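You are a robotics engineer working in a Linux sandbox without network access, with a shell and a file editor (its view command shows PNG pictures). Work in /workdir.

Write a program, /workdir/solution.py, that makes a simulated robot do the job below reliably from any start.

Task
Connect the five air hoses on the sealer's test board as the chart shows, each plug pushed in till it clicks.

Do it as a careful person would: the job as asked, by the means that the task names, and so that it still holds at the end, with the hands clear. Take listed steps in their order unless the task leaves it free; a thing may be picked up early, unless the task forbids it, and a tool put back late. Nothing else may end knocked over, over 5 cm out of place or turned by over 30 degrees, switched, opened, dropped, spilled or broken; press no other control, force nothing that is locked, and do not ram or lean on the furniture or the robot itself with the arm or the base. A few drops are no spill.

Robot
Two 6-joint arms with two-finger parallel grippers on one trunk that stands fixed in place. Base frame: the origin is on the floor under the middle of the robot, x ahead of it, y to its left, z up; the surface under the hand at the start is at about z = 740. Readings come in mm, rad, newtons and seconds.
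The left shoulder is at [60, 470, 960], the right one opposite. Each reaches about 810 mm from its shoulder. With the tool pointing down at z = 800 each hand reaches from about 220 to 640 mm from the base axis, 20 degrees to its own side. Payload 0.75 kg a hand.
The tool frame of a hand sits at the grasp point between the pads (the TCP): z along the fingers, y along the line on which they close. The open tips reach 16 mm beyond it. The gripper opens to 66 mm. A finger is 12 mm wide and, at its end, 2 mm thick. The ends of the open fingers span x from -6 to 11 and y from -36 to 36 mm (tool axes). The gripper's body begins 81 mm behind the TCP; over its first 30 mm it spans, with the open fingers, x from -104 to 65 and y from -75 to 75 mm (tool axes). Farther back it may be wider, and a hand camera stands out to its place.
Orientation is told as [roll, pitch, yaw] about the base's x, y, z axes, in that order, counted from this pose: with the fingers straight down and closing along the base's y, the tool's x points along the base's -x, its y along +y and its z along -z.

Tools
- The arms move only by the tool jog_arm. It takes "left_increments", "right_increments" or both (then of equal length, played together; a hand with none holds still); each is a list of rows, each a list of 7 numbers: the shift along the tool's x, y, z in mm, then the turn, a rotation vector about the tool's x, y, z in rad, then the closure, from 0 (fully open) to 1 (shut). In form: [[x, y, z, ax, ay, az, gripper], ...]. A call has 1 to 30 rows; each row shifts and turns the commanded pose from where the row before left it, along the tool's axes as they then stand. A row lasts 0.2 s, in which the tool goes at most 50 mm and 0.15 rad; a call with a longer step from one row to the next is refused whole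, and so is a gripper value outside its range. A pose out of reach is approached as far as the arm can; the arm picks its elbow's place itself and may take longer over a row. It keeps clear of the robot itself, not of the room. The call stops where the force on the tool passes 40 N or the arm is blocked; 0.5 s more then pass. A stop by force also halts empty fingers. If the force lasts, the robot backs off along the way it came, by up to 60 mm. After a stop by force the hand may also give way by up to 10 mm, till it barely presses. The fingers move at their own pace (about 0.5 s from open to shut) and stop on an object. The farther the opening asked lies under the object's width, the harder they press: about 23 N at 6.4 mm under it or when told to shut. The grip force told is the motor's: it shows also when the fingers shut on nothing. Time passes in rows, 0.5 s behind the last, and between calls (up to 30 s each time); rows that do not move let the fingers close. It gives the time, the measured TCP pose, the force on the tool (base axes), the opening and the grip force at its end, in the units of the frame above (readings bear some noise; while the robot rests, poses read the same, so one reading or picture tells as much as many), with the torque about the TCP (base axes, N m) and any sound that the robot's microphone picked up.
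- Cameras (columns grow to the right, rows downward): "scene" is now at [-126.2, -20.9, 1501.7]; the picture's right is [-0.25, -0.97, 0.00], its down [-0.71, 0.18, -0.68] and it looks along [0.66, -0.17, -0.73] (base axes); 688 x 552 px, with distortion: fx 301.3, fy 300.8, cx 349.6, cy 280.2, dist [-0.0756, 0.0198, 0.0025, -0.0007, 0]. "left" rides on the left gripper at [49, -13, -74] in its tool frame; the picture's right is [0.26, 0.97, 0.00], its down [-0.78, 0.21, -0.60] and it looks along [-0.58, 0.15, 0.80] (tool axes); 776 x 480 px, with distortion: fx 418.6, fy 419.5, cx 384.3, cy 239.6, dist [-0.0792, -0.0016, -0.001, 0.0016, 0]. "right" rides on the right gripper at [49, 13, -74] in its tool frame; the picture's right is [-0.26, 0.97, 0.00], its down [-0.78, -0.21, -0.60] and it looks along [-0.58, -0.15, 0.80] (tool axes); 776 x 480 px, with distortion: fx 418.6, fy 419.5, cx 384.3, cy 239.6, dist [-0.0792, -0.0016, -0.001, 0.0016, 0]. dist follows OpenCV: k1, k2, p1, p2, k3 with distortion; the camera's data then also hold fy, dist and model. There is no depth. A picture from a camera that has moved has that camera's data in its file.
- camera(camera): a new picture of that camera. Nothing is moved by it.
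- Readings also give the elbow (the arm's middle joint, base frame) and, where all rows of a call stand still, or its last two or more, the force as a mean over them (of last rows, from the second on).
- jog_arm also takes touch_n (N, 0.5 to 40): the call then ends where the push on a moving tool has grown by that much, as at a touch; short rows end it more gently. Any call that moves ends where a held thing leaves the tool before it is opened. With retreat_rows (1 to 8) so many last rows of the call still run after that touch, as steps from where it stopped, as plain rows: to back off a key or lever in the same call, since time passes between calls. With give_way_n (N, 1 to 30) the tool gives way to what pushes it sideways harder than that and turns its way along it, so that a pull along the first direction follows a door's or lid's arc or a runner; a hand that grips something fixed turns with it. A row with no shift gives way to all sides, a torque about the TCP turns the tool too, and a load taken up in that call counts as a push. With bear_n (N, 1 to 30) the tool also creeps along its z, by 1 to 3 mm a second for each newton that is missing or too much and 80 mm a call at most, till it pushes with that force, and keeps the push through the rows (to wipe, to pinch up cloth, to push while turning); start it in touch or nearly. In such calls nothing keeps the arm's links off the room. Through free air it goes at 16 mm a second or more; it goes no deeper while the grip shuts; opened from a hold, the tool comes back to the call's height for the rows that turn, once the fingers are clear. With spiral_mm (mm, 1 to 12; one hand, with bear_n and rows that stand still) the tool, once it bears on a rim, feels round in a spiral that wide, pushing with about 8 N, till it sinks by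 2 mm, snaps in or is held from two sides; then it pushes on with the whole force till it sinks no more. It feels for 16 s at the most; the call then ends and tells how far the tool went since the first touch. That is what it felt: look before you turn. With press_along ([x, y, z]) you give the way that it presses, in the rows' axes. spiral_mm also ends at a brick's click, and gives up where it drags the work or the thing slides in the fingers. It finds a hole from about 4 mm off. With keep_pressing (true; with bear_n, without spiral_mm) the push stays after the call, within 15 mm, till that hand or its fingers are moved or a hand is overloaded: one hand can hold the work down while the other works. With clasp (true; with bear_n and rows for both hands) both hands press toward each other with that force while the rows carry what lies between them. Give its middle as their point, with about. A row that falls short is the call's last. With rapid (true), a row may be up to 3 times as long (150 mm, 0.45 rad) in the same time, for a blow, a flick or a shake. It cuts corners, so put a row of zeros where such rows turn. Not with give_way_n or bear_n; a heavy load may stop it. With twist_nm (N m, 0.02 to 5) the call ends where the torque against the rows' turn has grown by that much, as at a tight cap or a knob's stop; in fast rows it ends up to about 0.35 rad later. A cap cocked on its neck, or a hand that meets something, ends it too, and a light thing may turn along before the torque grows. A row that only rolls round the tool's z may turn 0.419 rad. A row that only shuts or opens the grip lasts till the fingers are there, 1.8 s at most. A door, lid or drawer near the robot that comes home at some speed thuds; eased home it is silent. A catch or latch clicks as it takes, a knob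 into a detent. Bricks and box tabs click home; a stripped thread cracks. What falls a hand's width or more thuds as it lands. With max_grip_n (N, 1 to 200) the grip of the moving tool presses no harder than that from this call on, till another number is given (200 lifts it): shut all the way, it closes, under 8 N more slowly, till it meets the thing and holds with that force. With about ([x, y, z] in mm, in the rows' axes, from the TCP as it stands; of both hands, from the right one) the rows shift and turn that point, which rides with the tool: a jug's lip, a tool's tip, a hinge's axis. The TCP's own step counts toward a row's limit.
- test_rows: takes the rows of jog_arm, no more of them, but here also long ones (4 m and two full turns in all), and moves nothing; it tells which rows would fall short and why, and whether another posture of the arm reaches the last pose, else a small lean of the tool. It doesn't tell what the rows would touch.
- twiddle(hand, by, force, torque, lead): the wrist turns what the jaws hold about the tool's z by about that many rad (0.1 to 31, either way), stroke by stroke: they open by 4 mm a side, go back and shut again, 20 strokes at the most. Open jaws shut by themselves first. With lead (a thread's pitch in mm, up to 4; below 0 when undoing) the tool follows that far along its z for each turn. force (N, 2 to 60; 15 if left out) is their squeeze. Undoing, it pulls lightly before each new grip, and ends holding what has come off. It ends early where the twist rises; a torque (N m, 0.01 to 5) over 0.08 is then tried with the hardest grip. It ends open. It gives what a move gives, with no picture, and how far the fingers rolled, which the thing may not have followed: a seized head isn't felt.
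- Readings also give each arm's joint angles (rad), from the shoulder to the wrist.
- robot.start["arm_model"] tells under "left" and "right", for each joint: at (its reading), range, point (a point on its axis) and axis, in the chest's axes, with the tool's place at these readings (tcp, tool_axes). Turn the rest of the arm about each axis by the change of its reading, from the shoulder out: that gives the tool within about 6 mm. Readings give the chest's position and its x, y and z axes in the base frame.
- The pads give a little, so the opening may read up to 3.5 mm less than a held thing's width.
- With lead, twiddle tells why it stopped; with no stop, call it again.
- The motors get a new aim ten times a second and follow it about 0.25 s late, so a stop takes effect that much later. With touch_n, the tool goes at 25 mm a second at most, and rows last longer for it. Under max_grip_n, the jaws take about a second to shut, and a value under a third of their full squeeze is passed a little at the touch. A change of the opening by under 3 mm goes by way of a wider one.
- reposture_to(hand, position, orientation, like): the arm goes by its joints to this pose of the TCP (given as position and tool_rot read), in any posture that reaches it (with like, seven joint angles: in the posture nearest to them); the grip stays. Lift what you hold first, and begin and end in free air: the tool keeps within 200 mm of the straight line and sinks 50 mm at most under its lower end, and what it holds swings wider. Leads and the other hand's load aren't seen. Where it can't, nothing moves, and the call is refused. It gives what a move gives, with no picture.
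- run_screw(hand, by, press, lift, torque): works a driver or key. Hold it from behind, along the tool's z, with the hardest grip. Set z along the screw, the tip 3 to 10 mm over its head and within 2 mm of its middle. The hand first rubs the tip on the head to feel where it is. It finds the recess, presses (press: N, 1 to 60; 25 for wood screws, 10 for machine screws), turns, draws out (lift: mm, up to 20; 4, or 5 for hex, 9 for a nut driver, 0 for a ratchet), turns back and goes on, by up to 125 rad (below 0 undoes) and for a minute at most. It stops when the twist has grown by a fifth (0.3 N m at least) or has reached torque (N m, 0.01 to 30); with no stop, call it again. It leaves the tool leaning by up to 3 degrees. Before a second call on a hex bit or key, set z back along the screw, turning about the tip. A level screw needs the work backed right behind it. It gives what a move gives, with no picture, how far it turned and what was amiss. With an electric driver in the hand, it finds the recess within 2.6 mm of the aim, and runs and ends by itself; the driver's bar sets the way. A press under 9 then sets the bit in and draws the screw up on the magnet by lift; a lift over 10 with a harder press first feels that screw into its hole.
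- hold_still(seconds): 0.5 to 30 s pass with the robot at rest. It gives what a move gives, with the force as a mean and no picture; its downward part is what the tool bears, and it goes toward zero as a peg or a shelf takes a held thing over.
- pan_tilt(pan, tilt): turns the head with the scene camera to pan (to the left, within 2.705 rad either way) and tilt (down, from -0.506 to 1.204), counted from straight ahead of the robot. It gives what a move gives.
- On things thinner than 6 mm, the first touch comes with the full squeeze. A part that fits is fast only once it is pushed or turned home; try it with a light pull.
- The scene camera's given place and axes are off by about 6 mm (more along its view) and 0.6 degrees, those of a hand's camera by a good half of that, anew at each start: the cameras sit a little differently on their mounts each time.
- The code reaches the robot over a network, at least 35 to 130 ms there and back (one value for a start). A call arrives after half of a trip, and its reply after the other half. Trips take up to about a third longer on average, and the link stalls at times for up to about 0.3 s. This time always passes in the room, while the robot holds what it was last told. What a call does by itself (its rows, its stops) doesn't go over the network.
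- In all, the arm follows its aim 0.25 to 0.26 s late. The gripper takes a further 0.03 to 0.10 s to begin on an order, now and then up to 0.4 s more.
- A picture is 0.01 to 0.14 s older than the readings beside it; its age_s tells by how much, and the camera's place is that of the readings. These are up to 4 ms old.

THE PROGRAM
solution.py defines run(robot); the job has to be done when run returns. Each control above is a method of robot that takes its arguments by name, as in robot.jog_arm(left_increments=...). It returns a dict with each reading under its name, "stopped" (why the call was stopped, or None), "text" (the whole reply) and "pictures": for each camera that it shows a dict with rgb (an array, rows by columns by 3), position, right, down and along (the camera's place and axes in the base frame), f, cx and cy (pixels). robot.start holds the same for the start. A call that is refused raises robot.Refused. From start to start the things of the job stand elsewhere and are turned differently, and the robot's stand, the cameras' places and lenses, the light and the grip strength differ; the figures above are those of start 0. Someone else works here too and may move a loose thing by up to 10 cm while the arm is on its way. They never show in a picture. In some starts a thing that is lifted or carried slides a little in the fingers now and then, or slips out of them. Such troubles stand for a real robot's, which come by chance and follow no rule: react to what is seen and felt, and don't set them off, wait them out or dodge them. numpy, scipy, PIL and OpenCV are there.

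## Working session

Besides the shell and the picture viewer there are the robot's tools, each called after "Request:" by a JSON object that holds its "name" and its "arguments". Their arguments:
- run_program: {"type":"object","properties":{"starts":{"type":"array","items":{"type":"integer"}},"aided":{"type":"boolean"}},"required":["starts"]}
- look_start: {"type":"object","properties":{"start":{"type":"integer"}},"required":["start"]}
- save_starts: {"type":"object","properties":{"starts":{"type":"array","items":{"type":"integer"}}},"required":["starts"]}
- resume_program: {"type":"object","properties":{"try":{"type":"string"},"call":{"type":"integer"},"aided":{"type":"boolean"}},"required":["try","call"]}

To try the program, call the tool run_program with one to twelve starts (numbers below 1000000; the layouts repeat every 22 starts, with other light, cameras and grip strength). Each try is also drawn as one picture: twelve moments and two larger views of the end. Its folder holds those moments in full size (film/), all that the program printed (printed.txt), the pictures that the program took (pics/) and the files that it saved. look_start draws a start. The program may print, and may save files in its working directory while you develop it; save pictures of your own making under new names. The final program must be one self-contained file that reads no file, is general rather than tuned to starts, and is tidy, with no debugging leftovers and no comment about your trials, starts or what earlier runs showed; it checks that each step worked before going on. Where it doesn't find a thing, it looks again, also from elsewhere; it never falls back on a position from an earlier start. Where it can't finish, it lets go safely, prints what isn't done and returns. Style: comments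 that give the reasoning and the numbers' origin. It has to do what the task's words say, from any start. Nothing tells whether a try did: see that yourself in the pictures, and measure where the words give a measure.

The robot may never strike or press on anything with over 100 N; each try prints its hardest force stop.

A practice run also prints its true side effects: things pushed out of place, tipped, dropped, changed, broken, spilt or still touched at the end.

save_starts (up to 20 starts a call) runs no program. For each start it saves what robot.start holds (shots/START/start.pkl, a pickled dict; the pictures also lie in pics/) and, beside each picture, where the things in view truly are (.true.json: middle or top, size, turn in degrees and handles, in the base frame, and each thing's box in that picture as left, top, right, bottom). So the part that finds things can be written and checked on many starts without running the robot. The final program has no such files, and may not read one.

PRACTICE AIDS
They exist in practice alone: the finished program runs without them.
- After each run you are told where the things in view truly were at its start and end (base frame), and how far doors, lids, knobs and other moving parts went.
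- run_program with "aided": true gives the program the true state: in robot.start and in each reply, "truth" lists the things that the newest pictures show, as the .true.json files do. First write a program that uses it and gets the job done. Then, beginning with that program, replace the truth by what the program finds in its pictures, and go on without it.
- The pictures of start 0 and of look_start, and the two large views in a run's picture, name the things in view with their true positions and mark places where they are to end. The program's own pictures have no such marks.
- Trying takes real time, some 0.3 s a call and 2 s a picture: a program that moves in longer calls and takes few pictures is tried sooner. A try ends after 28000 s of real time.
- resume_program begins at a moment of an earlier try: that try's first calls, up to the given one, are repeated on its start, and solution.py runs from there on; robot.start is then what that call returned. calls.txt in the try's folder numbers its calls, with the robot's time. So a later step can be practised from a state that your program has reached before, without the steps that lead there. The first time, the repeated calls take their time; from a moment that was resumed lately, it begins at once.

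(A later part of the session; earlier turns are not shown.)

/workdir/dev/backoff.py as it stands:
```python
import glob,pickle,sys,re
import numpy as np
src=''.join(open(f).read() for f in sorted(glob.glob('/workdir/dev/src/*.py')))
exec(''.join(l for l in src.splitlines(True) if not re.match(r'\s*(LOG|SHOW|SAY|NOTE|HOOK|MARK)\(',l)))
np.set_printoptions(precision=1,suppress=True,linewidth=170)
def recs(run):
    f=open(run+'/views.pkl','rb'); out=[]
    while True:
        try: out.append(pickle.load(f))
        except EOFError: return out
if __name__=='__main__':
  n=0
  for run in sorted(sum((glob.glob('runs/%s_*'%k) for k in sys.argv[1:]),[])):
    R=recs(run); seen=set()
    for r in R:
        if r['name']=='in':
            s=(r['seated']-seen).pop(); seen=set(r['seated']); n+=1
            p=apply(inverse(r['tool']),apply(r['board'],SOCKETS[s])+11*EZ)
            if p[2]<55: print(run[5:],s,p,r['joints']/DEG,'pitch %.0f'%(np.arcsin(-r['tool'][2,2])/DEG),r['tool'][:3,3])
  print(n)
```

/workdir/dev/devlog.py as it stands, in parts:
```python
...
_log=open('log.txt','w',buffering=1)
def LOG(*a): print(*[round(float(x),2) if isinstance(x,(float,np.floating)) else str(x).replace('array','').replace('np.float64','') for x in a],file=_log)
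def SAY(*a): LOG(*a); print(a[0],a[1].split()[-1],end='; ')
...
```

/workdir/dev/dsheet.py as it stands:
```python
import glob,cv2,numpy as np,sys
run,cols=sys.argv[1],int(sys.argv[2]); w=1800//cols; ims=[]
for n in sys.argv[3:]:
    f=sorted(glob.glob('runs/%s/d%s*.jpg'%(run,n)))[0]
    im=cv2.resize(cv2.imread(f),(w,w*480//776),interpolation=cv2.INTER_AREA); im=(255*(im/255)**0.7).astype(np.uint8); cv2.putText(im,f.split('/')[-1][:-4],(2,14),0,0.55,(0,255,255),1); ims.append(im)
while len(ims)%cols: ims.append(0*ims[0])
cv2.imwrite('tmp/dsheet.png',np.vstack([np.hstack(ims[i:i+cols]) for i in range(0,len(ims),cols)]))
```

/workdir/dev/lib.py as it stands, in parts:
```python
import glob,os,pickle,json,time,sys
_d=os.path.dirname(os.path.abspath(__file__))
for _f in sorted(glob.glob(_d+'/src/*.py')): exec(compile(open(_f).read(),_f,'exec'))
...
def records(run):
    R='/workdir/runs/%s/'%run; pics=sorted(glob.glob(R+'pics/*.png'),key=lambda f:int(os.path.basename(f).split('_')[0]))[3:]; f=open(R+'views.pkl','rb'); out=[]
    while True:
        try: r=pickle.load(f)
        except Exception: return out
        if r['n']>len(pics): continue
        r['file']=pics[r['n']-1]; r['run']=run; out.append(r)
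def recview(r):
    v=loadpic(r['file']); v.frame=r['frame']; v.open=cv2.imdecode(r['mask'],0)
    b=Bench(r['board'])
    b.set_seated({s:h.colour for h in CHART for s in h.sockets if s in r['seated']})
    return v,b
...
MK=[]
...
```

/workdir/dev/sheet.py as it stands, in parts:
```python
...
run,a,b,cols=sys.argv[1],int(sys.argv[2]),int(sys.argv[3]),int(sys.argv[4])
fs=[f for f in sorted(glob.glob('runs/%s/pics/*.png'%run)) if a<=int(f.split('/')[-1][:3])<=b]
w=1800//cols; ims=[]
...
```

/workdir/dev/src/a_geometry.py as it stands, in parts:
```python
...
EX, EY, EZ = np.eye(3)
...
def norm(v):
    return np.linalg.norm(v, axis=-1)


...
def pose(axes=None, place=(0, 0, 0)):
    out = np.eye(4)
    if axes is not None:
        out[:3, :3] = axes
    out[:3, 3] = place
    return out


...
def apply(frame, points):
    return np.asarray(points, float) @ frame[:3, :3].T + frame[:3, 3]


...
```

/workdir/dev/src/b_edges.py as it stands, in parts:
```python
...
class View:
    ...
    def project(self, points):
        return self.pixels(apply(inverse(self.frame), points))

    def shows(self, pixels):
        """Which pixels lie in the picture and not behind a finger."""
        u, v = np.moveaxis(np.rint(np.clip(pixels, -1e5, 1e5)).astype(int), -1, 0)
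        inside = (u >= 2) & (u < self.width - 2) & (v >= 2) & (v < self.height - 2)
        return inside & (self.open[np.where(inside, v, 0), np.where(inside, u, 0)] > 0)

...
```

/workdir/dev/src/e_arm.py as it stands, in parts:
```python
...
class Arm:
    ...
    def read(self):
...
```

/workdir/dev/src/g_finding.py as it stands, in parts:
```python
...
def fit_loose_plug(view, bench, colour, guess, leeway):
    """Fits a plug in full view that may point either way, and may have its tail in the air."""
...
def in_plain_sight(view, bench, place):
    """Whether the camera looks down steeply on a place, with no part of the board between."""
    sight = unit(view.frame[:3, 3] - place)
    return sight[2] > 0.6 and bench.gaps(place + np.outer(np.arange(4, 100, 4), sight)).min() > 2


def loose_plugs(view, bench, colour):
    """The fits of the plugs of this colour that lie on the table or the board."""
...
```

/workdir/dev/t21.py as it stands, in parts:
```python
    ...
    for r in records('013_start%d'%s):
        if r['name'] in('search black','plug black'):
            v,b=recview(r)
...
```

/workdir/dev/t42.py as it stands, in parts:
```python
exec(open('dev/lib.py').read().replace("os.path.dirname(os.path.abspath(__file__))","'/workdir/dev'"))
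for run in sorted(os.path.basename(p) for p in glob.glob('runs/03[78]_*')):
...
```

Request:
{"name": "run_program", "arguments": {"starts": [112221,688827,806572,345080,211937,803672,911473,955408]}}

```text
start 112221: the program ran to its end; ended at 696 s after 465 calls; force stops 0; side effects: none; picture: runs/043_start112221/film.png
truly, at the start (base frame, mm): black air hose middle [355.0, -5.0, 744.0]; black hose plug middle [358.0, 143.0, 747.0], turned 114.0 degrees; black hose plug middle [352.0, -153.0, 747.0], turned 99.0 degrees; blue air hose middle [255.0, 113.0, 745.0]; blue hose plug middle [313.0, 276.0, 747.0], turned 156.0 degrees; blue hose plug middle [281.0, -49.0, 747.0], turned 34.0 degrees; red air hose middle [229.0, -320.0, 743.0]; red hose plug middle [234.0, -143.0, 747.0], turned 107.0 degrees; red hose plug middle [226.0, -498.0, 747.0], turned 109.0 degrees; yellow air hose middle [283.0, 173.0, 743.0]; yellow hose plug middle [254.0, 347.0, 747.0], turned 87.0 degrees; yellow hose plug middle [314.0, 0.0, 747.0], turned 77.0 degrees; green air hose middle [335.0, -377.0, 743.0]; green hose plug middle [292.0, -204.0, 747.0], turned 118.0 degrees; green hose plug middle [379.0, -549.0, 747.0], turned 121.0 degrees; air line chart middle [722.0, -50.0, 873.0], turned -92.0 degrees
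truly, at the end (base frame, mm): black air hose middle [508.0, -63.0, 858.0]; black hose plug middle [545.0, -110.0, 803.0], turned 142.0 degrees; black hose plug middle [445.0, -80.0, 797.0], turned -174.0 degrees; blue air hose middle [519.0, 25.0, 863.0]; blue hose plug middle [445.0, 0.0, 797.0], turned -17.0 degrees; blue hose plug middle [520.0, 100.0, 803.0], turned 88.0 degrees; red air hose middle [473.0, 35.0, 845.0]; red hose plug middle [445.0, -40.0, 797.0], turned 1.0 degrees; red hose plug middle [520.0, 150.0, 803.0], turned -166.0 degrees; yellow air hose middle [504.0, -209.0, 873.0]; yellow hose plug middle [520.0, -310.0, 803.0], turned 3.0 degrees; yellow hose plug middle [445.0, -120.0, 797.0], turned -171.0 degrees; green air hose middle [514.0, -202.0, 880.0]; green hose plug middle [445.0, -160.0, 797.0], turned 2.0 degrees; green hose plug middle [520.0, -260.0, 803.0], turned 171.0 degrees
IN P; IN OUT; IN A; IN UP; IN D; IN OPEN; re B; IN B; lay DOWN; IN DOWN; IN C; IN SHUT; All five hoses are connected.
sim 696 real 1190 cpu 67 pics 114

start 688827: the program ran to its end; ended at 728 s after 458 calls; force stops 0; side effects: none; picture: runs/043_start688827/film.png
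truly, at the start (base frame, mm): black air hose middle [340.0, 21.0, 744.0]; black hose plug middle [334.0, 169.0, 747.0], turned 118.0 degrees; black hose plug middle [346.0, -126.0, 747.0], turned 102.0 degrees; blue air hose middle [310.0, 284.0, 743.0]; blue hose plug middle [330.0, 461.0, 747.0], turned 93.0 degrees; blue hose plug middle [290.0, 108.0, 747.0], turned 116.0 degrees; red air hose middle [259.0, -230.0, 743.0]; red hose plug middle [235.0, -54.0, 747.0], turned 116.0 degrees; red hose plug middle [283.0, -407.0, 747.0], turned 117.0 degrees; yellow air hose middle [240.0, 228.0, 743.0]; yellow hose plug middle [244.0, 406.0, 747.0], turned 113.0 degrees; yellow hose plug middle [237.0, 50.0, 747.0], turned 100.0 degrees; green air hose middle [284.0, -142.0, 743.0]; green hose plug middle [315.0, 33.0, 747.0], turned 81.0 degrees; green hose plug middle [251.0, -317.0, 747.0], turned -168.0 degrees; air line chart middle [740.0, 67.0, 873.0], turned -95.0 degrees
truly, at the end (base frame, mm): black air hose middle [507.0, 68.0, 823.0]; black hose plug middle [545.0, 41.0, 803.0], turned 122.0 degrees; black hose plug middle [445.0, 70.0, 797.0], turned -171.0 degrees; blue air hose middle [519.0, 192.0, 874.0]; blue hose plug middle [520.0, 250.0, 803.0], turned 36.0 degrees; blue hose plug middle [445.0, 150.0, 797.0], turned 178.0 degrees; red air hose middle [509.0, 196.0, 869.0]; red hose plug middle [445.0, 110.0, 797.0], turned 11.0 degrees; red hose plug middle [520.0, 300.0, 803.0], turned 143.0 degrees; yellow air hose middle [507.0, -56.0, 871.0]; yellow hose plug middle [520.0, -160.0, 803.0], turned 36.0 degrees; yellow hose plug middle [445.0, 30.0, 797.0], turned 162.0 degrees; green air hose middle [517.0, -53.0, 878.0]; green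 hose plug middle [445.0, -10.0, 797.0], turned 3.0 degrees; green hose plug middle [520.0, -110.0, 803.0], turned -152.0 degrees
IN P; re OUT; IN OUT; IN A; IN UP; IN D; IN OPEN; re B; IN B; IN DOWN; re C; IN C; IN SHUT; All five hoses are connected.
sim 727 real 1249 cpu 59 pics 110

start 806572: the program ran to its end; ended at 657 s after 441 calls; force stops 0; side effects: none; picture: runs/043_start806572/film.png
truly, at the start (base frame, mm): black air hose middle [483.0, -72.0, 749.0]; black hose plug middle [562.0, 51.0, 755.0], turned 142.0 degrees; black hose plug middle [431.0, -210.0, 747.0], turned -17.0 degrees; blue air hose middle [414.0, 70.0, 743.0]; blue hose plug middle [429.0, 247.0, 747.0], turned 102.0 degrees; blue hose plug middle [401.0, -107.0, 747.0], turned 119.0 degrees; red air hose middle [315.0, -352.0, 743.0]; red hose plug middle [314.0, -174.0, 747.0], turned 108.0 degrees; red hose plug middle [317.0, -530.0, 747.0], turned 110.0 degrees; yellow air hose middle [352.0, 146.0, 743.0]; yellow hose plug middle [358.0, 324.0, 747.0], turned 112.0 degrees; yellow hose plug middle [347.0, -32.0, 747.0], turned 100.0 degrees; green air hose middle [405.0, -355.0, 743.0]; green hose plug middle [367.0, -181.0, 747.0], turned 117.0 degrees; green hose plug middle [444.0, -529.0, 747.0], turned 119.0 degrees
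truly, at the end (base frame, mm): black air hose middle [604.0, -128.0, 874.0]; black hose plug middle [645.0, -160.0, 803.0], turned 56.0 degrees; black hose plug middle [545.0, -130.0, 797.0], turned -126.0 degrees; blue air hose middle [606.0, -10.0, 886.0]; blue hose plug middle [620.0, 50.0, 803.0], turned -7.0 degrees; blue hose plug middle [545.0, -50.0, 797.0], turned 176.0 degrees; red air hose middle [570.0, -11.0, 831.0]; red hose plug middle [545.0, -90.0, 797.0], turned 2.0 degrees; red hose plug middle [620.0, 100.0, 803.0], turned -164.0 degrees; yellow air hose middle [606.0, -259.0, 872.0]; yellow hose plug middle [620.0, -360.0, 803.0], turned -6.0 degrees; yellow hose plug middle [545.0, -170.0, 797.0], turned -163.0 degrees; green air hose middle [616.0, -251.0, 878.0]; green hose plug middle [545.0, -210.0, 797.0], turned -1.0 degrees; green hose plug middle [620.0, -310.0, 803.0], turned -154.0 degrees
IN P; IN OUT; IN A; IN UP; IN D; IN OPEN; IN B; lay DOWN; re DOWN; IN DOWN; IN C; IN SHUT; All five hoses are connected.
sim 657 real 1125 cpu 54 pics 106

start 345080: the program ran to its end; ended at 699 s after 462 calls; force stops 0; side effects: none; picture: runs/043_start345080/film.png
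truly, at the start (base frame, mm): black air hose middle [344.0, -85.0, 744.0]; black hose plug middle [348.0, 63.0, 747.0], turned 113.0 degrees; black hose plug middle [339.0, -233.0, 747.0], turned 98.0 degrees; blue air hose middle [299.0, 263.0, 745.0]; blue hose plug middle [292.0, 441.0, 747.0], turned 3.0 degrees; blue hose plug middle [295.0, 85.0, 747.0], turned 178.0 degrees; red air hose middle [233.0, -279.0, 743.0]; red hose plug middle [219.0, -102.0, 747.0], turned 113.0 degrees; red hose plug middle [249.0, -456.0, 747.0], turned 115.0 degrees; yellow air hose middle [290.0, 244.0, 743.0]; yellow hose plug middle [339.0, 415.0, 747.0], turned 117.0 degrees; yellow hose plug middle [239.0, 74.0, 747.0], turned 99.0 degrees; green air hose middle [305.0, -227.0, 743.0]; green hose plug middle [284.0, -50.0, 747.0], turned 111.0 degrees; green hose plug middle [326.0, -403.0, 747.0], turned 114.0 degrees
truly, at the end (base frame, mm): black air hose middle [508.0, -31.0, 874.0]; black hose plug middle [445.0, -30.0, 797.0], turned -3.0 degrees; black hose plug middle [545.0, -59.0, 803.0], turned -120.0 degrees; blue air hose middle [515.0, 95.0, 879.0]; blue hose plug middle [520.0, 150.0, 803.0], turned 25.0 degrees; blue hose plug middle [445.0, 50.0, 797.0], turned 142.0 degrees; red air hose middle [504.0, 97.0, 873.0]; red hose plug middle [445.0, 10.0, 797.0], turned 18.0 degrees; red hose plug middle [519.0, 200.0, 803.0], turned 142.0 degrees; yellow air hose middle [507.0, -156.0, 871.0]; yellow hose plug middle [520.0, -260.0, 803.0], turned 39.0 degrees; yellow hose plug middle [445.0, -70.0, 797.0], turned 163.0 degrees; green air hose middle [516.0, -149.0, 877.0]; green hose plug middle [445.0, -110.0, 797.0], turned 1.0 degrees; green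 hose plug middle [520.0, -210.0, 803.0], turned 161.0 degrees
IN P; IN OUT; IN A; IN UP; IN D; IN OPEN; re B; IN B; IN DOWN; re C; IN C; IN SHUT; All five hoses are connected.
sim 698 real 1188 cpu 68 pics 114

start 211937: the program ran to its end; ended at 681 s after 467 calls; force stops 0; side effects: none; picture: runs/043_start211937/film.png
truly, at the start (base frame, mm): black air hose middle [335.0, -231.0, 744.0]; black hose plug middle [351.0, -84.0, 747.0], turned 109.0 degrees; black hose plug middle [318.0, -378.0, 747.0], turned 67.0 degrees; blue air hose middle [312.0, 111.0, 743.0]; blue hose plug middle [326.0, 288.0, 747.0], turned 95.0 degrees; blue hose plug middle [296.0, -67.0, 747.0], turned 118.0 degrees; red air hose middle [308.0, -421.0, 743.0]; red hose plug middle [256.0, -251.0, 747.0], turned 125.0 degrees; red hose plug middle [361.0, -591.0, 747.0], turned 127.0 degrees; yellow air hose middle [239.0, 36.0, 743.0]; yellow hose plug middle [268.0, 211.0, 747.0], turned 104.0 degrees; green air hose middle [368.0, -435.0, 744.0]; green hose plug middle [307.0, -268.0, 747.0], turned -75.0 degrees; green hose plug middle [433.0, -601.0, 747.0], turned 125.0 degrees; air line chart middle [729.0, -227.0, 873.0], turned -91.0 degrees
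truly, at the end (base frame, mm): black air hose middle [512.0, -117.0, 829.0]; black hose plug middle [445.0, -130.0, 797.0], turned -3.0 degrees; black hose plug middle [545.0, -160.0, 803.0], turned -101.0 degrees; blue air hose middle [512.0, -5.0, 882.0]; blue hose plug middle [520.0, 50.0, 803.0], turned -6.0 degrees; blue hose plug middle [445.0, -50.0, 797.0], turned 176.0 degrees; red air hose middle [470.0, -15.0, 835.0]; red hose plug middle [445.0, -90.0, 797.0], turned -4.0 degrees; red hose plug middle [519.0, 100.0, 803.0], turned -137.0 degrees; yellow air hose middle [508.0, -258.0, 870.0]; yellow hose plug middle [520.0, -360.0, 803.0], turned 34.0 degrees; yellow hose plug middle [445.0, -170.0, 797.0], turned 161.0 degrees; green air hose middle [518.0, -253.0, 876.0]; green hose plug middle [445.0, -210.0, 797.0], turned 0.0 degrees; green hose plug middle [520.0, -310.0, 803.0], turned -163.0 degrees
IN P; re OUT; IN OUT; IN A; IN UP; IN D; IN OPEN; IN B; lay DOWN; IN DOWN; re C; IN C; IN SHUT; All five hoses are connected.
sim 680 real 1143 cpu 63 pics 113

start 803672: the program ran to its end; ended at 672 s after 466 calls; force stops 0; side effects: none; picture: runs/043_start803672/film.png
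truly, at the start (base frame, mm): black air hose middle [369.0, 0.0, 744.0]; black hose plug middle [365.0, 148.0, 747.0], turned 114.0 degrees; black hose plug middle [373.0, -148.0, 747.0], turned 101.0 degrees; blue air hose middle [358.0, 210.0, 743.0]; blue hose plug middle [365.0, 388.0, 747.0], turned 98.0 degrees; blue hose plug middle [350.0, 33.0, 747.0], turned 119.0 degrees; red air hose middle [267.0, -260.0, 743.0]; red hose plug middle [272.0, -82.0, 747.0], turned 106.0 degrees; red hose plug middle [263.0, -438.0, 747.0], turned 108.0 degrees; yellow air hose middle [265.0, 212.0, 743.0]; yellow hose plug middle [266.0, 390.0, 747.0], turned 114.0 degrees; yellow hose plug middle [265.0, 34.0, 747.0], turned 101.0 degrees; green air hose middle [360.0, -207.0, 743.0]; green hose plug middle [357.0, -29.0, 747.0], turned 105.0 degrees; green hose plug middle [363.0, -385.0, 747.0], turned 108.0 degrees
truly, at the end (base frame, mm): black air hose middle [554.0, -19.0, 868.0]; black hose plug middle [595.0, -60.0, 803.0], turned 150.0 degrees; black hose plug middle [495.0, -30.0, 797.0], turned 178.0 degrees; blue air hose middle [566.0, 96.0, 878.0]; blue hose plug middle [570.0, 150.0, 803.0], turned -1.0 degrees; blue hose plug middle [495.0, 50.0, 797.0], turned 177.0 degrees; red air hose middle [557.0, 97.0, 871.0]; red hose plug middle [495.0, 10.0, 797.0], turned 0.0 degrees; red hose plug middle [570.0, 200.0, 803.0], turned 164.0 degrees; yellow air hose middle [560.0, -157.0, 869.0]; yellow hose plug middle [570.0, -260.0, 803.0], turned 20.0 degrees; yellow hose plug middle [495.0, -70.0, 797.0], turned 179.0 degrees; green air hose middle [570.0, -150.0, 873.0]; green hose plug middle [495.0, -110.0, 797.0], turned 3.0 degrees; green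 hose plug middle [570.0, -210.0, 803.0], turned -160.0 degrees
IN P; IN OUT; IN A; IN UP; IN D; IN OPEN; re B; IN B; IN DOWN; re C; IN C; IN SHUT; All five hoses are connected.
sim 671 real 1187 cpu 60 pics 111

start 911473: the program ran to its end; ended at 660 s after 453 calls; force stops 0; side effects: none; picture: runs/043_start911473/film.png
truly, at the start (base frame, mm): black air hose middle [396.0, -159.0, 744.0]; black hose plug middle [388.0, -11.0, 747.0], turned 118.0 degrees; black hose plug middle [404.0, -306.0, 747.0], turned 103.0 degrees; blue air hose middle [361.0, 66.0, 743.0]; blue hose plug middle [361.0, 244.0, 747.0], turned 90.0 degrees; blue hose plug middle [363.0, -112.0, 747.0], turned 115.0 degrees; red air hose middle [366.0, -414.0, 743.0]; red hose plug middle [311.0, -245.0, 747.0], turned 126.0 degrees; red hose plug middle [423.0, -583.0, 747.0], turned 128.0 degrees; yellow air hose middle [379.0, 136.0, 745.0]; yellow hose plug middle [427.0, 304.0, 747.0], turned -3.0 degrees; yellow hose plug middle [308.0, -27.0, 747.0], turned 162.0 degrees; green air hose middle [317.0, -340.0, 743.0]; green hose plug middle [263.0, -170.0, 747.0], turned 122.0 degrees; green hose plug middle [371.0, -509.0, 747.0], turned 124.0 degrees
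truly, at the end (base frame, mm): black air hose middle [557.0, -130.0, 873.0]; black hose plug middle [495.0, -130.0, 797.0], turned -1.0 degrees; black hose plug middle [595.0, -160.0, 803.0], turned -101.0 degrees; blue air hose middle [567.0, -17.0, 874.0]; blue hose plug middle [570.0, 50.0, 803.0], turned -71.0 degrees; blue hose plug middle [495.0, -50.0, 797.0], turned 171.0 degrees; red air hose middle [520.0, -14.0, 835.0]; red hose plug middle [495.0, -90.0, 797.0], turned 1.0 degrees; red hose plug middle [569.0, 100.0, 803.0], turned -176.0 degrees; yellow air hose middle [551.0, -263.0, 875.0]; yellow hose plug middle [570.0, -360.0, 803.0], turned -6.0 degrees; yellow hose plug middle [494.0, -170.0, 797.0], turned -165.0 degrees; green air hose middle [561.0, -265.0, 880.0]; green hose plug middle [495.0, -210.0, 797.0], turned -3.0 degrees; green hose plug middle [570.0, -310.0, 803.0], turned 160.0 degrees
IN P; IN OUT; IN A; IN UP; IN D; re OPEN; IN OPEN; IN B; lay DOWN; IN DOWN; IN C; IN SHUT; All five hoses are connected.
sim 659 real 1114 cpu 59 pics 108

start 955408: the program ran to its end; ended at 788 s after 530 calls; force stops 0; side effects: none; picture: runs/043_start955408/film.png
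truly, at the start (base frame, mm): black air hose middle [397.0, -66.0, 744.0]; black hose plug middle [386.0, 82.0, 747.0], turned 119.0 degrees; black hose plug middle [408.0, -214.0, 747.0], turned 104.0 degrees; blue air hose middle [327.0, 170.0, 743.0]; blue hose plug middle [321.0, 348.0, 747.0], turned 102.0 degrees; blue hose plug middle [333.0, -7.0, 747.0], turned 125.0 degrees; red air hose middle [275.0, -353.0, 743.0]; red hose plug middle [282.0, -176.0, 747.0], turned 106.0 degrees; red hose plug middle [269.0, -531.0, 747.0], turned 108.0 degrees; yellow air hose middle [292.0, 156.0, 743.0]; yellow hose plug middle [282.0, 334.0, 747.0], turned 117.0 degrees; yellow hose plug middle [302.0, -22.0, 747.0], turned 105.0 degrees; green air hose middle [350.0, -304.0, 743.0]; green hose plug middle [342.0, -126.0, 747.0], turned 107.0 degrees; green hose plug middle [358.0, -482.0, 747.0], turned 109.0 degrees
truly, at the end (base frame, mm): black air hose middle [556.0, -84.0, 875.0]; black hose plug middle [495.0, -80.0, 797.0], turned 0.0 degrees; black hose plug middle [595.0, -110.0, 803.0], turned -122.0 degrees; blue air hose middle [561.0, 46.0, 882.0]; blue hose plug middle [569.0, 100.0, 803.0], turned -12.0 degrees; blue hose plug middle [495.0, 0.0, 797.0], turned -178.0 degrees; red air hose middle [521.0, 39.0, 832.0]; red hose plug middle [570.0, 150.0, 803.0], turned 36.0 degrees; red hose plug middle [495.0, -40.0, 797.0], turned 180.0 degrees; yellow air hose middle [556.0, -211.0, 872.0]; yellow hose plug middle [570.0, -310.0, 803.0], turned 1.0 degrees; yellow hose plug middle [495.0, -120.0, 797.0], turned 178.0 degrees; green air hose middle [565.0, -200.0, 878.0]; green hose plug middle [495.0, -160.0, 797.0], turned -2.0 degrees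; green hose plug middle [570.0, -260.0, 803.0], turned -177.0 degrees
IN P; M OUT; M OUT; IN OUT; IN A; IN UP; IN D; IN OPEN; IN B; lay DOWN; re DOWN; IN DOWN; IN C; IN SHUT; All five hoses are connected.
sim 788 real 1296 cpu 87 pics 130
```

```bash
cd /workdir && grep -h -B1 -A1 "unload" runs/043_*/log.txt; python dev/backoff.py 043; grep -h "note" runs/043_*/log.txt; grep -B5 MISHAP runs/043_start955408/log.txt | cut -c1-230
```

```text
   set [ 1.2 -2.3 -0.4] [0.1, 0.4, 10.7]
   unload [ 0.8 -3.4 -0.2] 759.0 [0.7, 4.4, -1.6]
   opened 50 49.8 759.09 [0.5, 3.1, -1.5]
--
   set [ 0.3 -0.7  0.8] [-1.2, -6.0, 4.9]
   unload [-0.6 -0.4  2. ] 764.63 [-0.8, -1.9, -2.6]
   opened 50 50.4 764.93 [0.4, 1.5, -0.8]
--
   set [ 1.3 -0.3  0.3] [2.8, 0.6, 9.6]
   unload [ 2.6 -0.6  1.1] 764.84 [-2.6, -4.8, -1.9]
   opened 50 49.9 765.21 [-4.6, -5.3, 0.6]
--
   set [ 1.5 -0.5  0. ] [-6.5, -11.3, 4.9]
   unload [ 1.1 -0.6  0.1] 758.79 [-0.7, -0.4, -2.4]
   opened 50 49.8 758.11 [1.8, 2.4, -0.9]
--
   set [-0.2 -2.8 -0.3] [-6.3, -11.1, 4.8]
   unload [ 0.5 -2.3  1.4] 761.78 [4.6, 9.1, -3.1]
   opened 50 49.5 762.27 [5.1, 8.7, -3.9]
80
  d029 search [ 358. -234.] [(([ 450., -249.,  755.]), ([0.8, 0.6, 0. ]), (0.46))]
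 pick right black [ 450.3 -249.1  754.5] [0.8 0.6 0. ] slant 57.0 lean 0.0 along -2 24.0 cost 3.59
  travel right 38 [  26.   15.  126. -134.   -9.  -56.] lag [  1.  12.   6.  34.   9. -29.]
   d030 plug 0.24 False [ 443.6 -242.2  755.7] [40.6 40.4 -1. ]
M regulator OUT
MISHAP the plug does not lie where it was seen
--
  d039 search [583.  -9.] [(([ 512., -152.,  784.]), ([-0.1,  1. ,  0. ]), (0.41))]
 pick right black [ 511.8 -151.8  783.5] [-0.1  1.   0. ] slant 57.0 lean 20.0 along -2 24.0 cost 6.7
  travel right 11 [ 20.  60.  38.  37.  92. 108.] lag [ -0.  -3.  17.   6. -13.  -3.]
   d040 plug 0.27 False [ 506.9 -153.   799. ] [-19.3  28.3 -45.9]
M regulator OUT
MISHAP the plug does not lie where it was seen
```

```bash
cd /workdir && sed -n '/== black regulator OUT/,/IN regulator OUT/p' runs/043_start955408/log.txt | grep -E "search|pick|plug|close|MISHAP" | cut -c1-200; python dev/dsheet.py 043_start955408 2 029 030 031 032 >/dev/null; ls runs/043_start955408/d04* 
```

```text
  d029 search [ 358. -234.] [(([ 450., -249.,  755.]), ([0.8, 0.6, 0. ]), (0.46))]
 pick right black [ 450.3 -249.1  754.5] [0.8 0.6 0. ] slant 57.0 lean 0.0 along -2 24.0 cost 3.59
   d030 plug 0.24 False [ 443.6 -242.2  755.7] [40.6 40.4 -1. ]
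MISHAP the plug does not lie where it was seen
  d031 search [ 433. -234.] []
  d032 search [ 395. -197.] []
  d033 search [ 470. -347.] []
  d034 search [ 433. -122.] []
  d035 search [ 320. -272.] []
  d036 search [ 545. -122.] [(([ 574., -349.,  779.]), ([1., 0., 0.]), (0.37))]
  d037 search [ 574. -349.] []
  d038 search [620. -84.] []
  d039 search [583.  -9.] [(([ 512., -152.,  784.]), ([-0.1,  1. ,  0. ]), (0.41))]
 pick right black [ 511.8 -151.8  783.5] [-0.1  1.   0. ] slant 57.0 lean 20.0 along -2 24.0 cost 6.7
   d040 plug 0.27 False [ 506.9 -153.   799. ] [-19.3  28.3 -45.9]
MISHAP the plug does not lie where it was seen
  d041 search [ 545. -159.] []
  d042 search [545. -84.] [(([ 425., -267.,  752.]), ([-0.7, -0.7, -0.3]), (0.53))]
 pick right black [ 425.2 -266.9  751.8] [-0.7 -0.7 -0.3] slant 57.0 lean 0.0 along -2 24.0 cost 2.26
   d043 plug 0.57 True [ 424.6 -268.1  751.8] [-37.9 -37.4 -21.1]
   d044 close 0.59 True [ 424.2 -268.1  752.4] [-38.6 -37.6 -19.4]
runs/043_start955408/d040_plug_black.jpg
runs/043_start955408/d041_search_black.jpg
runs/043_start955408/d042_search_black.jpg
runs/043_start955408/d043_plug_black.jpg
runs/043_start955408/d044_close_black.jpg
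runs/043_start955408/d045_held_black.jpg
runs/043_start955408/d046_board.jpg
runs/043_start955408/d046_held_black.jpg
runs/043_start955408/d047_board.jpg
runs/043_start955408/d047_held_black.jpg
runs/043_start955408/d048_in.jpg
runs/043_start955408/d049_search_blue.jpg
```

View /workdir/tmp/dsheet.png

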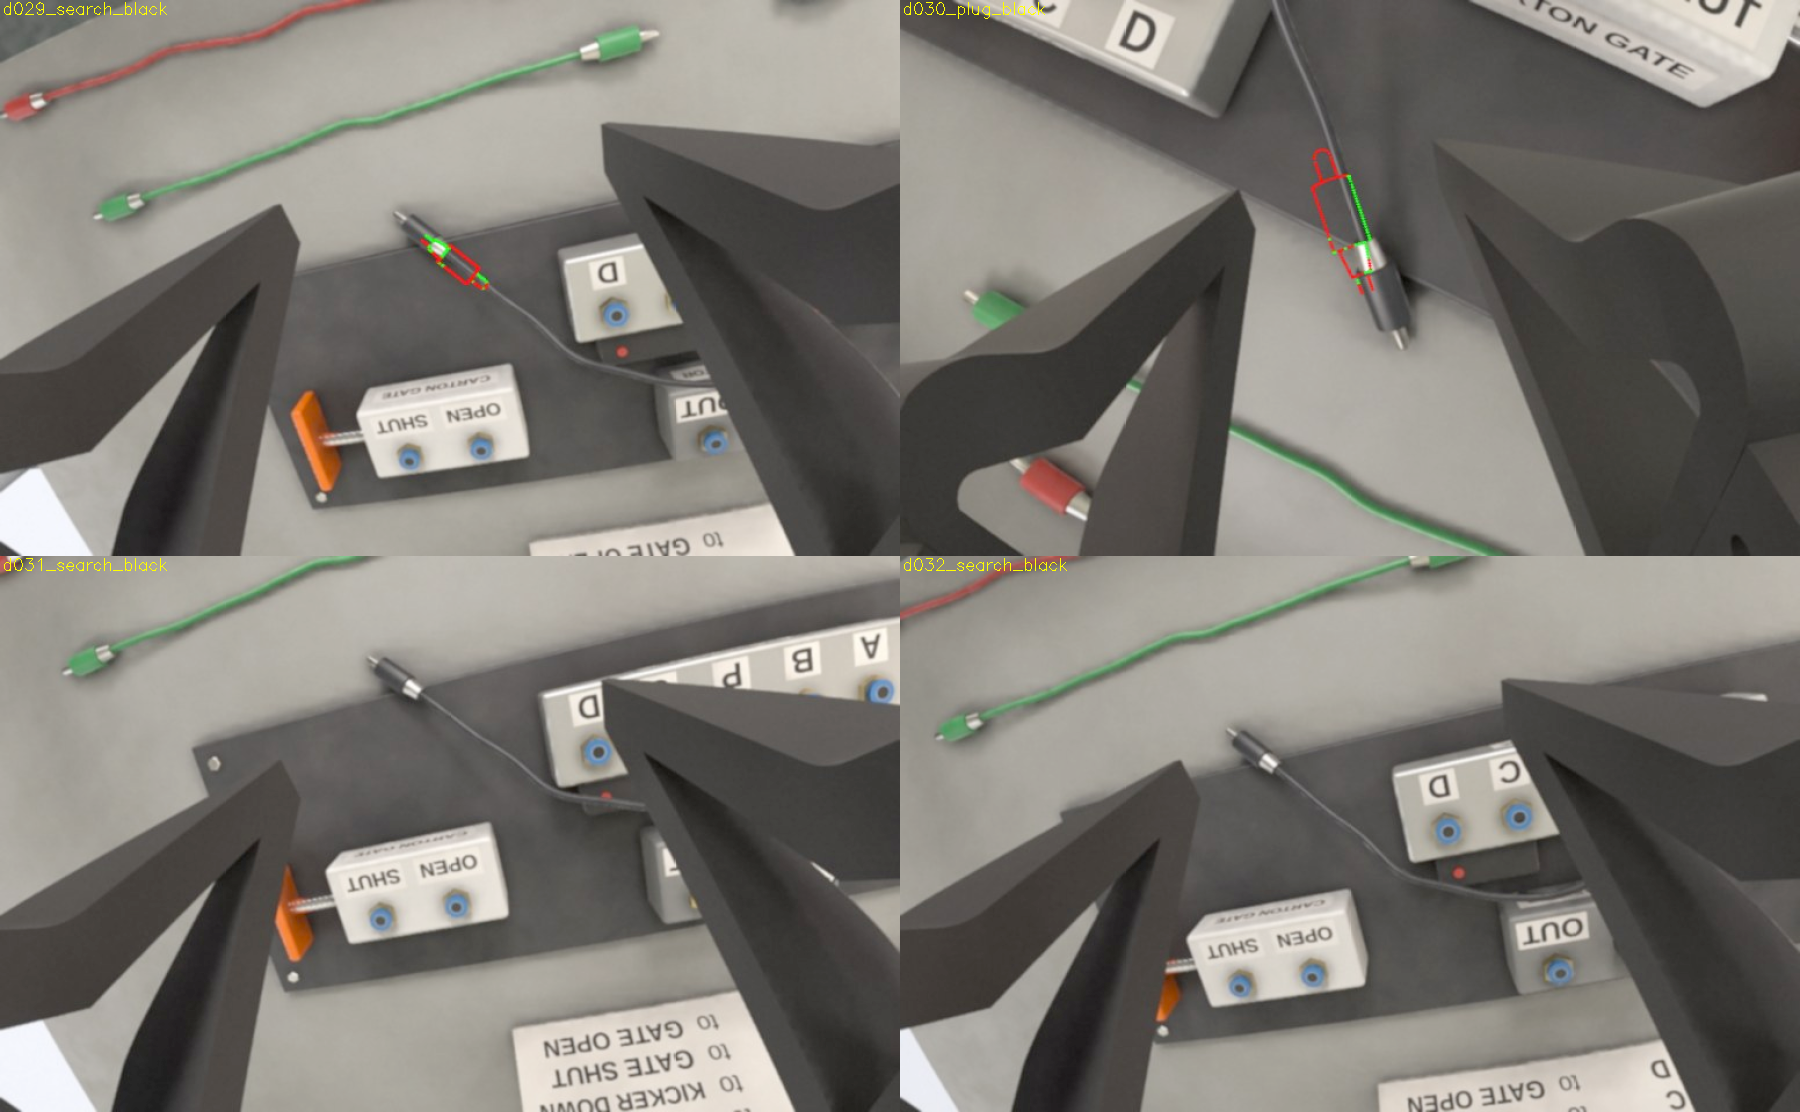

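```bash
cd /workdir && cat > dev/t43.py <<'E'
exec(open('dev/lib.py').read().replace("os.path.dirname(os.path.abspath(__file__))","'/workdir/dev'"))
# black searches of all logged runs: the truth is the next successful close look
import multiprocessing as mp
def one(run):
    R=records(run); out=[]
    for i,r in enumerate(R):
        if r['name']!='search black': continue
        nxt=next((q for q in R[i:] if q['name'].startswith('close')),None)
        if nxt is None or nxt['name']!='close black' or nxt['fits'][0][1]<0.4: continue
        T=nxt['fits'][0][0]
        try: v,b=recview(r)
        except Exception: continue
        vis=v.shows(v.project(apply(T,np.outer([-26,0,26],EZ)))).all() and in_plain_sight(v,b,T[:3,3])
        fits=loose_plugs(v,b,'black')
        hit=any(norm(f.pose[:3,3]-T[:3,3])<9 and f.pose[:3,2]@T[:3,2]>0.8 for f in fits)
        false=[(np.round(f.pose[:3,3]),round(f.share,2)) for f in fits if norm(f.pose[:3,3]-T[:3,3])>=9 and (r['seated'] or norm(f.pose[:3,3]-T[:3,3])<100)]
        mk=[(k,round(float(m[1]),2),round(norm((m[0]-T[:3,3])[:2]))) for k,m in enumerate(MK) if norm((m[0]-T[:3,3])[:2])<16]
        info=''
        if vis and not hit:
            f=fit_loose_plug(v,b,'black',T,2.5); info='direct %s %.2f %s'%(f.found,f.share,f.striking)
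        out.append((run,r['n'],vis,hit,false,mk,info,apply(b.to_board,T[:3,3]),T))
    return out
runs=sorted(os.path.basename(os.path.dirname(p)) for p in glob.glob('runs/0[2-4]*/views.pkl') if glob.glob(os.path.dirname(p)+'/pics/*.png'))
cv2.setNumThreads(1)
with mp.Pool(os.cpu_count()) as P: O=[x for o in P.map(one,runs,1) for x in o]
pickle.dump(O,open('tmp/black.pkl','wb'))
print(len(runs),'runs',len(O),'views; visible',sum(o[2] for o in O),'hit',sum(o[2] and o[3] for o in O),'false',sum(len(o[4]) for o in O))
for o in O:
    if (o[2] and not o[3]) or o[4]: print(*o[:8])
E
nproc; time OMP_NUM_THREADS=1 OPENBLAS_NUM_THREADS=1 python dev/t43.py 2>&1 | sed 's/array//g; s/np.float64//g' | cut -c1-200
```

```text
2
63 runs 203 views; visible 135 hit 111 false 8
020_start88 29 True False [] [(5, 0.44, 9)] direct True 0.52 True [-107.56 -183.14   12.37]
020_start89 28 True False [] [(0, 0.64, 9)] direct True 0.43 True [-105.39 -186.46   12.23]
020_start89 29 True False [] [(2, 0.52, 10)] direct True 0.41 True [-105.39 -186.46   12.23]
020_start89 30 True False [] [(7, 0.37, 3)] direct True 0.42 True [-105.39 -186.46   12.23]
020_start89 32 True False [] [(1, 0.61, 8)] direct True 0.44 True [-105.39 -186.46   12.23]
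020_start99 27 True False [] [(3, 0.49, 7)] direct True 0.50 True [-104.76 -189.23   12.02]
036_start423660 27 True False [] [(3, 0.48, 10)] direct True 0.49 True [-106.53 -163.96   11.18]
036_start472077 28 True True [(([ 400., -243.,  754.]), (0.41))] [(3, 0.56, 4), (5, 0.49, 8)]  [-107.42 -181.63   11.54]
037_start280636 29 True False [] [(2, 0.5, 9)] direct True 0.48 True [-105.78 -188.32   12.95]
037_start280636 30 True False [] [(2, 0.56, 10)] direct True 0.45 True [-105.78 -188.32   12.95]
037_start348923 31 True False [] [(2, 0.47, 9)] direct True 0.46 True [-106.54 -194.41   11.56]
037_start348923 32 True False [] [(11, 0.41, 2)] direct True 0.53 True [-106.54 -194.41   11.56]
037_start348923 33 True False [] [(1, 0.75, 5)] direct True 0.44 True [-106.54 -194.41   11.56]
037_start348923 34 True True [(([ 414., -160.,  754.]), (0.4))] [(12, 0.43, 2)]  [-106.54 -194.41   11.56]
037_start472077 28 True False [] [(4, 0.47, 8)] direct True 0.42 True [-105.29 -188.37   12.1 ]
037_start472077 29 True True [(([ 402., -251.,  755.]), (0.41))] [(4, 0.46, 10)]  [-105.29 -188.37   12.1 ]
038_start101 29 True False [] [(2, 0.6, 9)] direct True 0.51 True [-106.4  -187.66   12.64]
038_start101 30 True False [] [(2, 0.52, 9)] direct True 0.44 True [-106.4  -187.66   12.64]
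038_start101 31 True True [(([ 451., -299.,  755.]), (0.38))] [(1, 0.62, 6)]  [-106.4  -187.66   12.64]
038_start108 32 True False [] [(6, 0.45, 14), (11, 0.4, 11)] direct True 0.37 True [ -79.68 -132.12   16.25]
039_start102 29 True True [(([ 456., -216.,  755.]), (0.4))] [(0, 0.69, 1)]  [-110.65 -155.51   11.08]
043_start955408 29 True False [(([ 450., -249.,  755.]), (0.46))] [(1, 0.64, 10)] direct True 0.41 True [-106.11 -188.92   12.39]
043_start955408 31 True False [] [(8, 0.38, 8)] direct True 0.46 True [-106.11 -188.92   12.39]
043_start955408 32 True False [] [(4, 0.37, 8)] direct True 0.42 True [-106.11 -188.92   12.39]
043_start955408 34 True False [] [(0, 0.67, 6)] direct True 0.48 True [-106.11 -188.92   12.39]
043_start955408 35 True False [] [(1, 0.61, 10)] direct True 0.58 True [-106.11 -188.92   12.39]
043_start955408 36 True False [(([ 574., -349.,  779.]), (0.37))] [(5, 0.46, 14), (20, 0.33, 9)] direct True 0.50 True [-106.11 -188.92   12.39]
043_start955408 37 True False [] [(1, 0.52, 12)] direct True 0.47 True [-106.11 -188.92   12.39]
043_start955408 39 False False [(([ 512., -152.,  784.]), (0.41))] []  [-106.11 -188.92   12.39]
043_start955408 41 True False [] [(7, 0.51, 15), (17, 0.35, 6)] direct True 0.47 True [-106.11 -188.92   12.39]
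real	3m2.651s
user	5m40.046s
sys	0m1.554s
```

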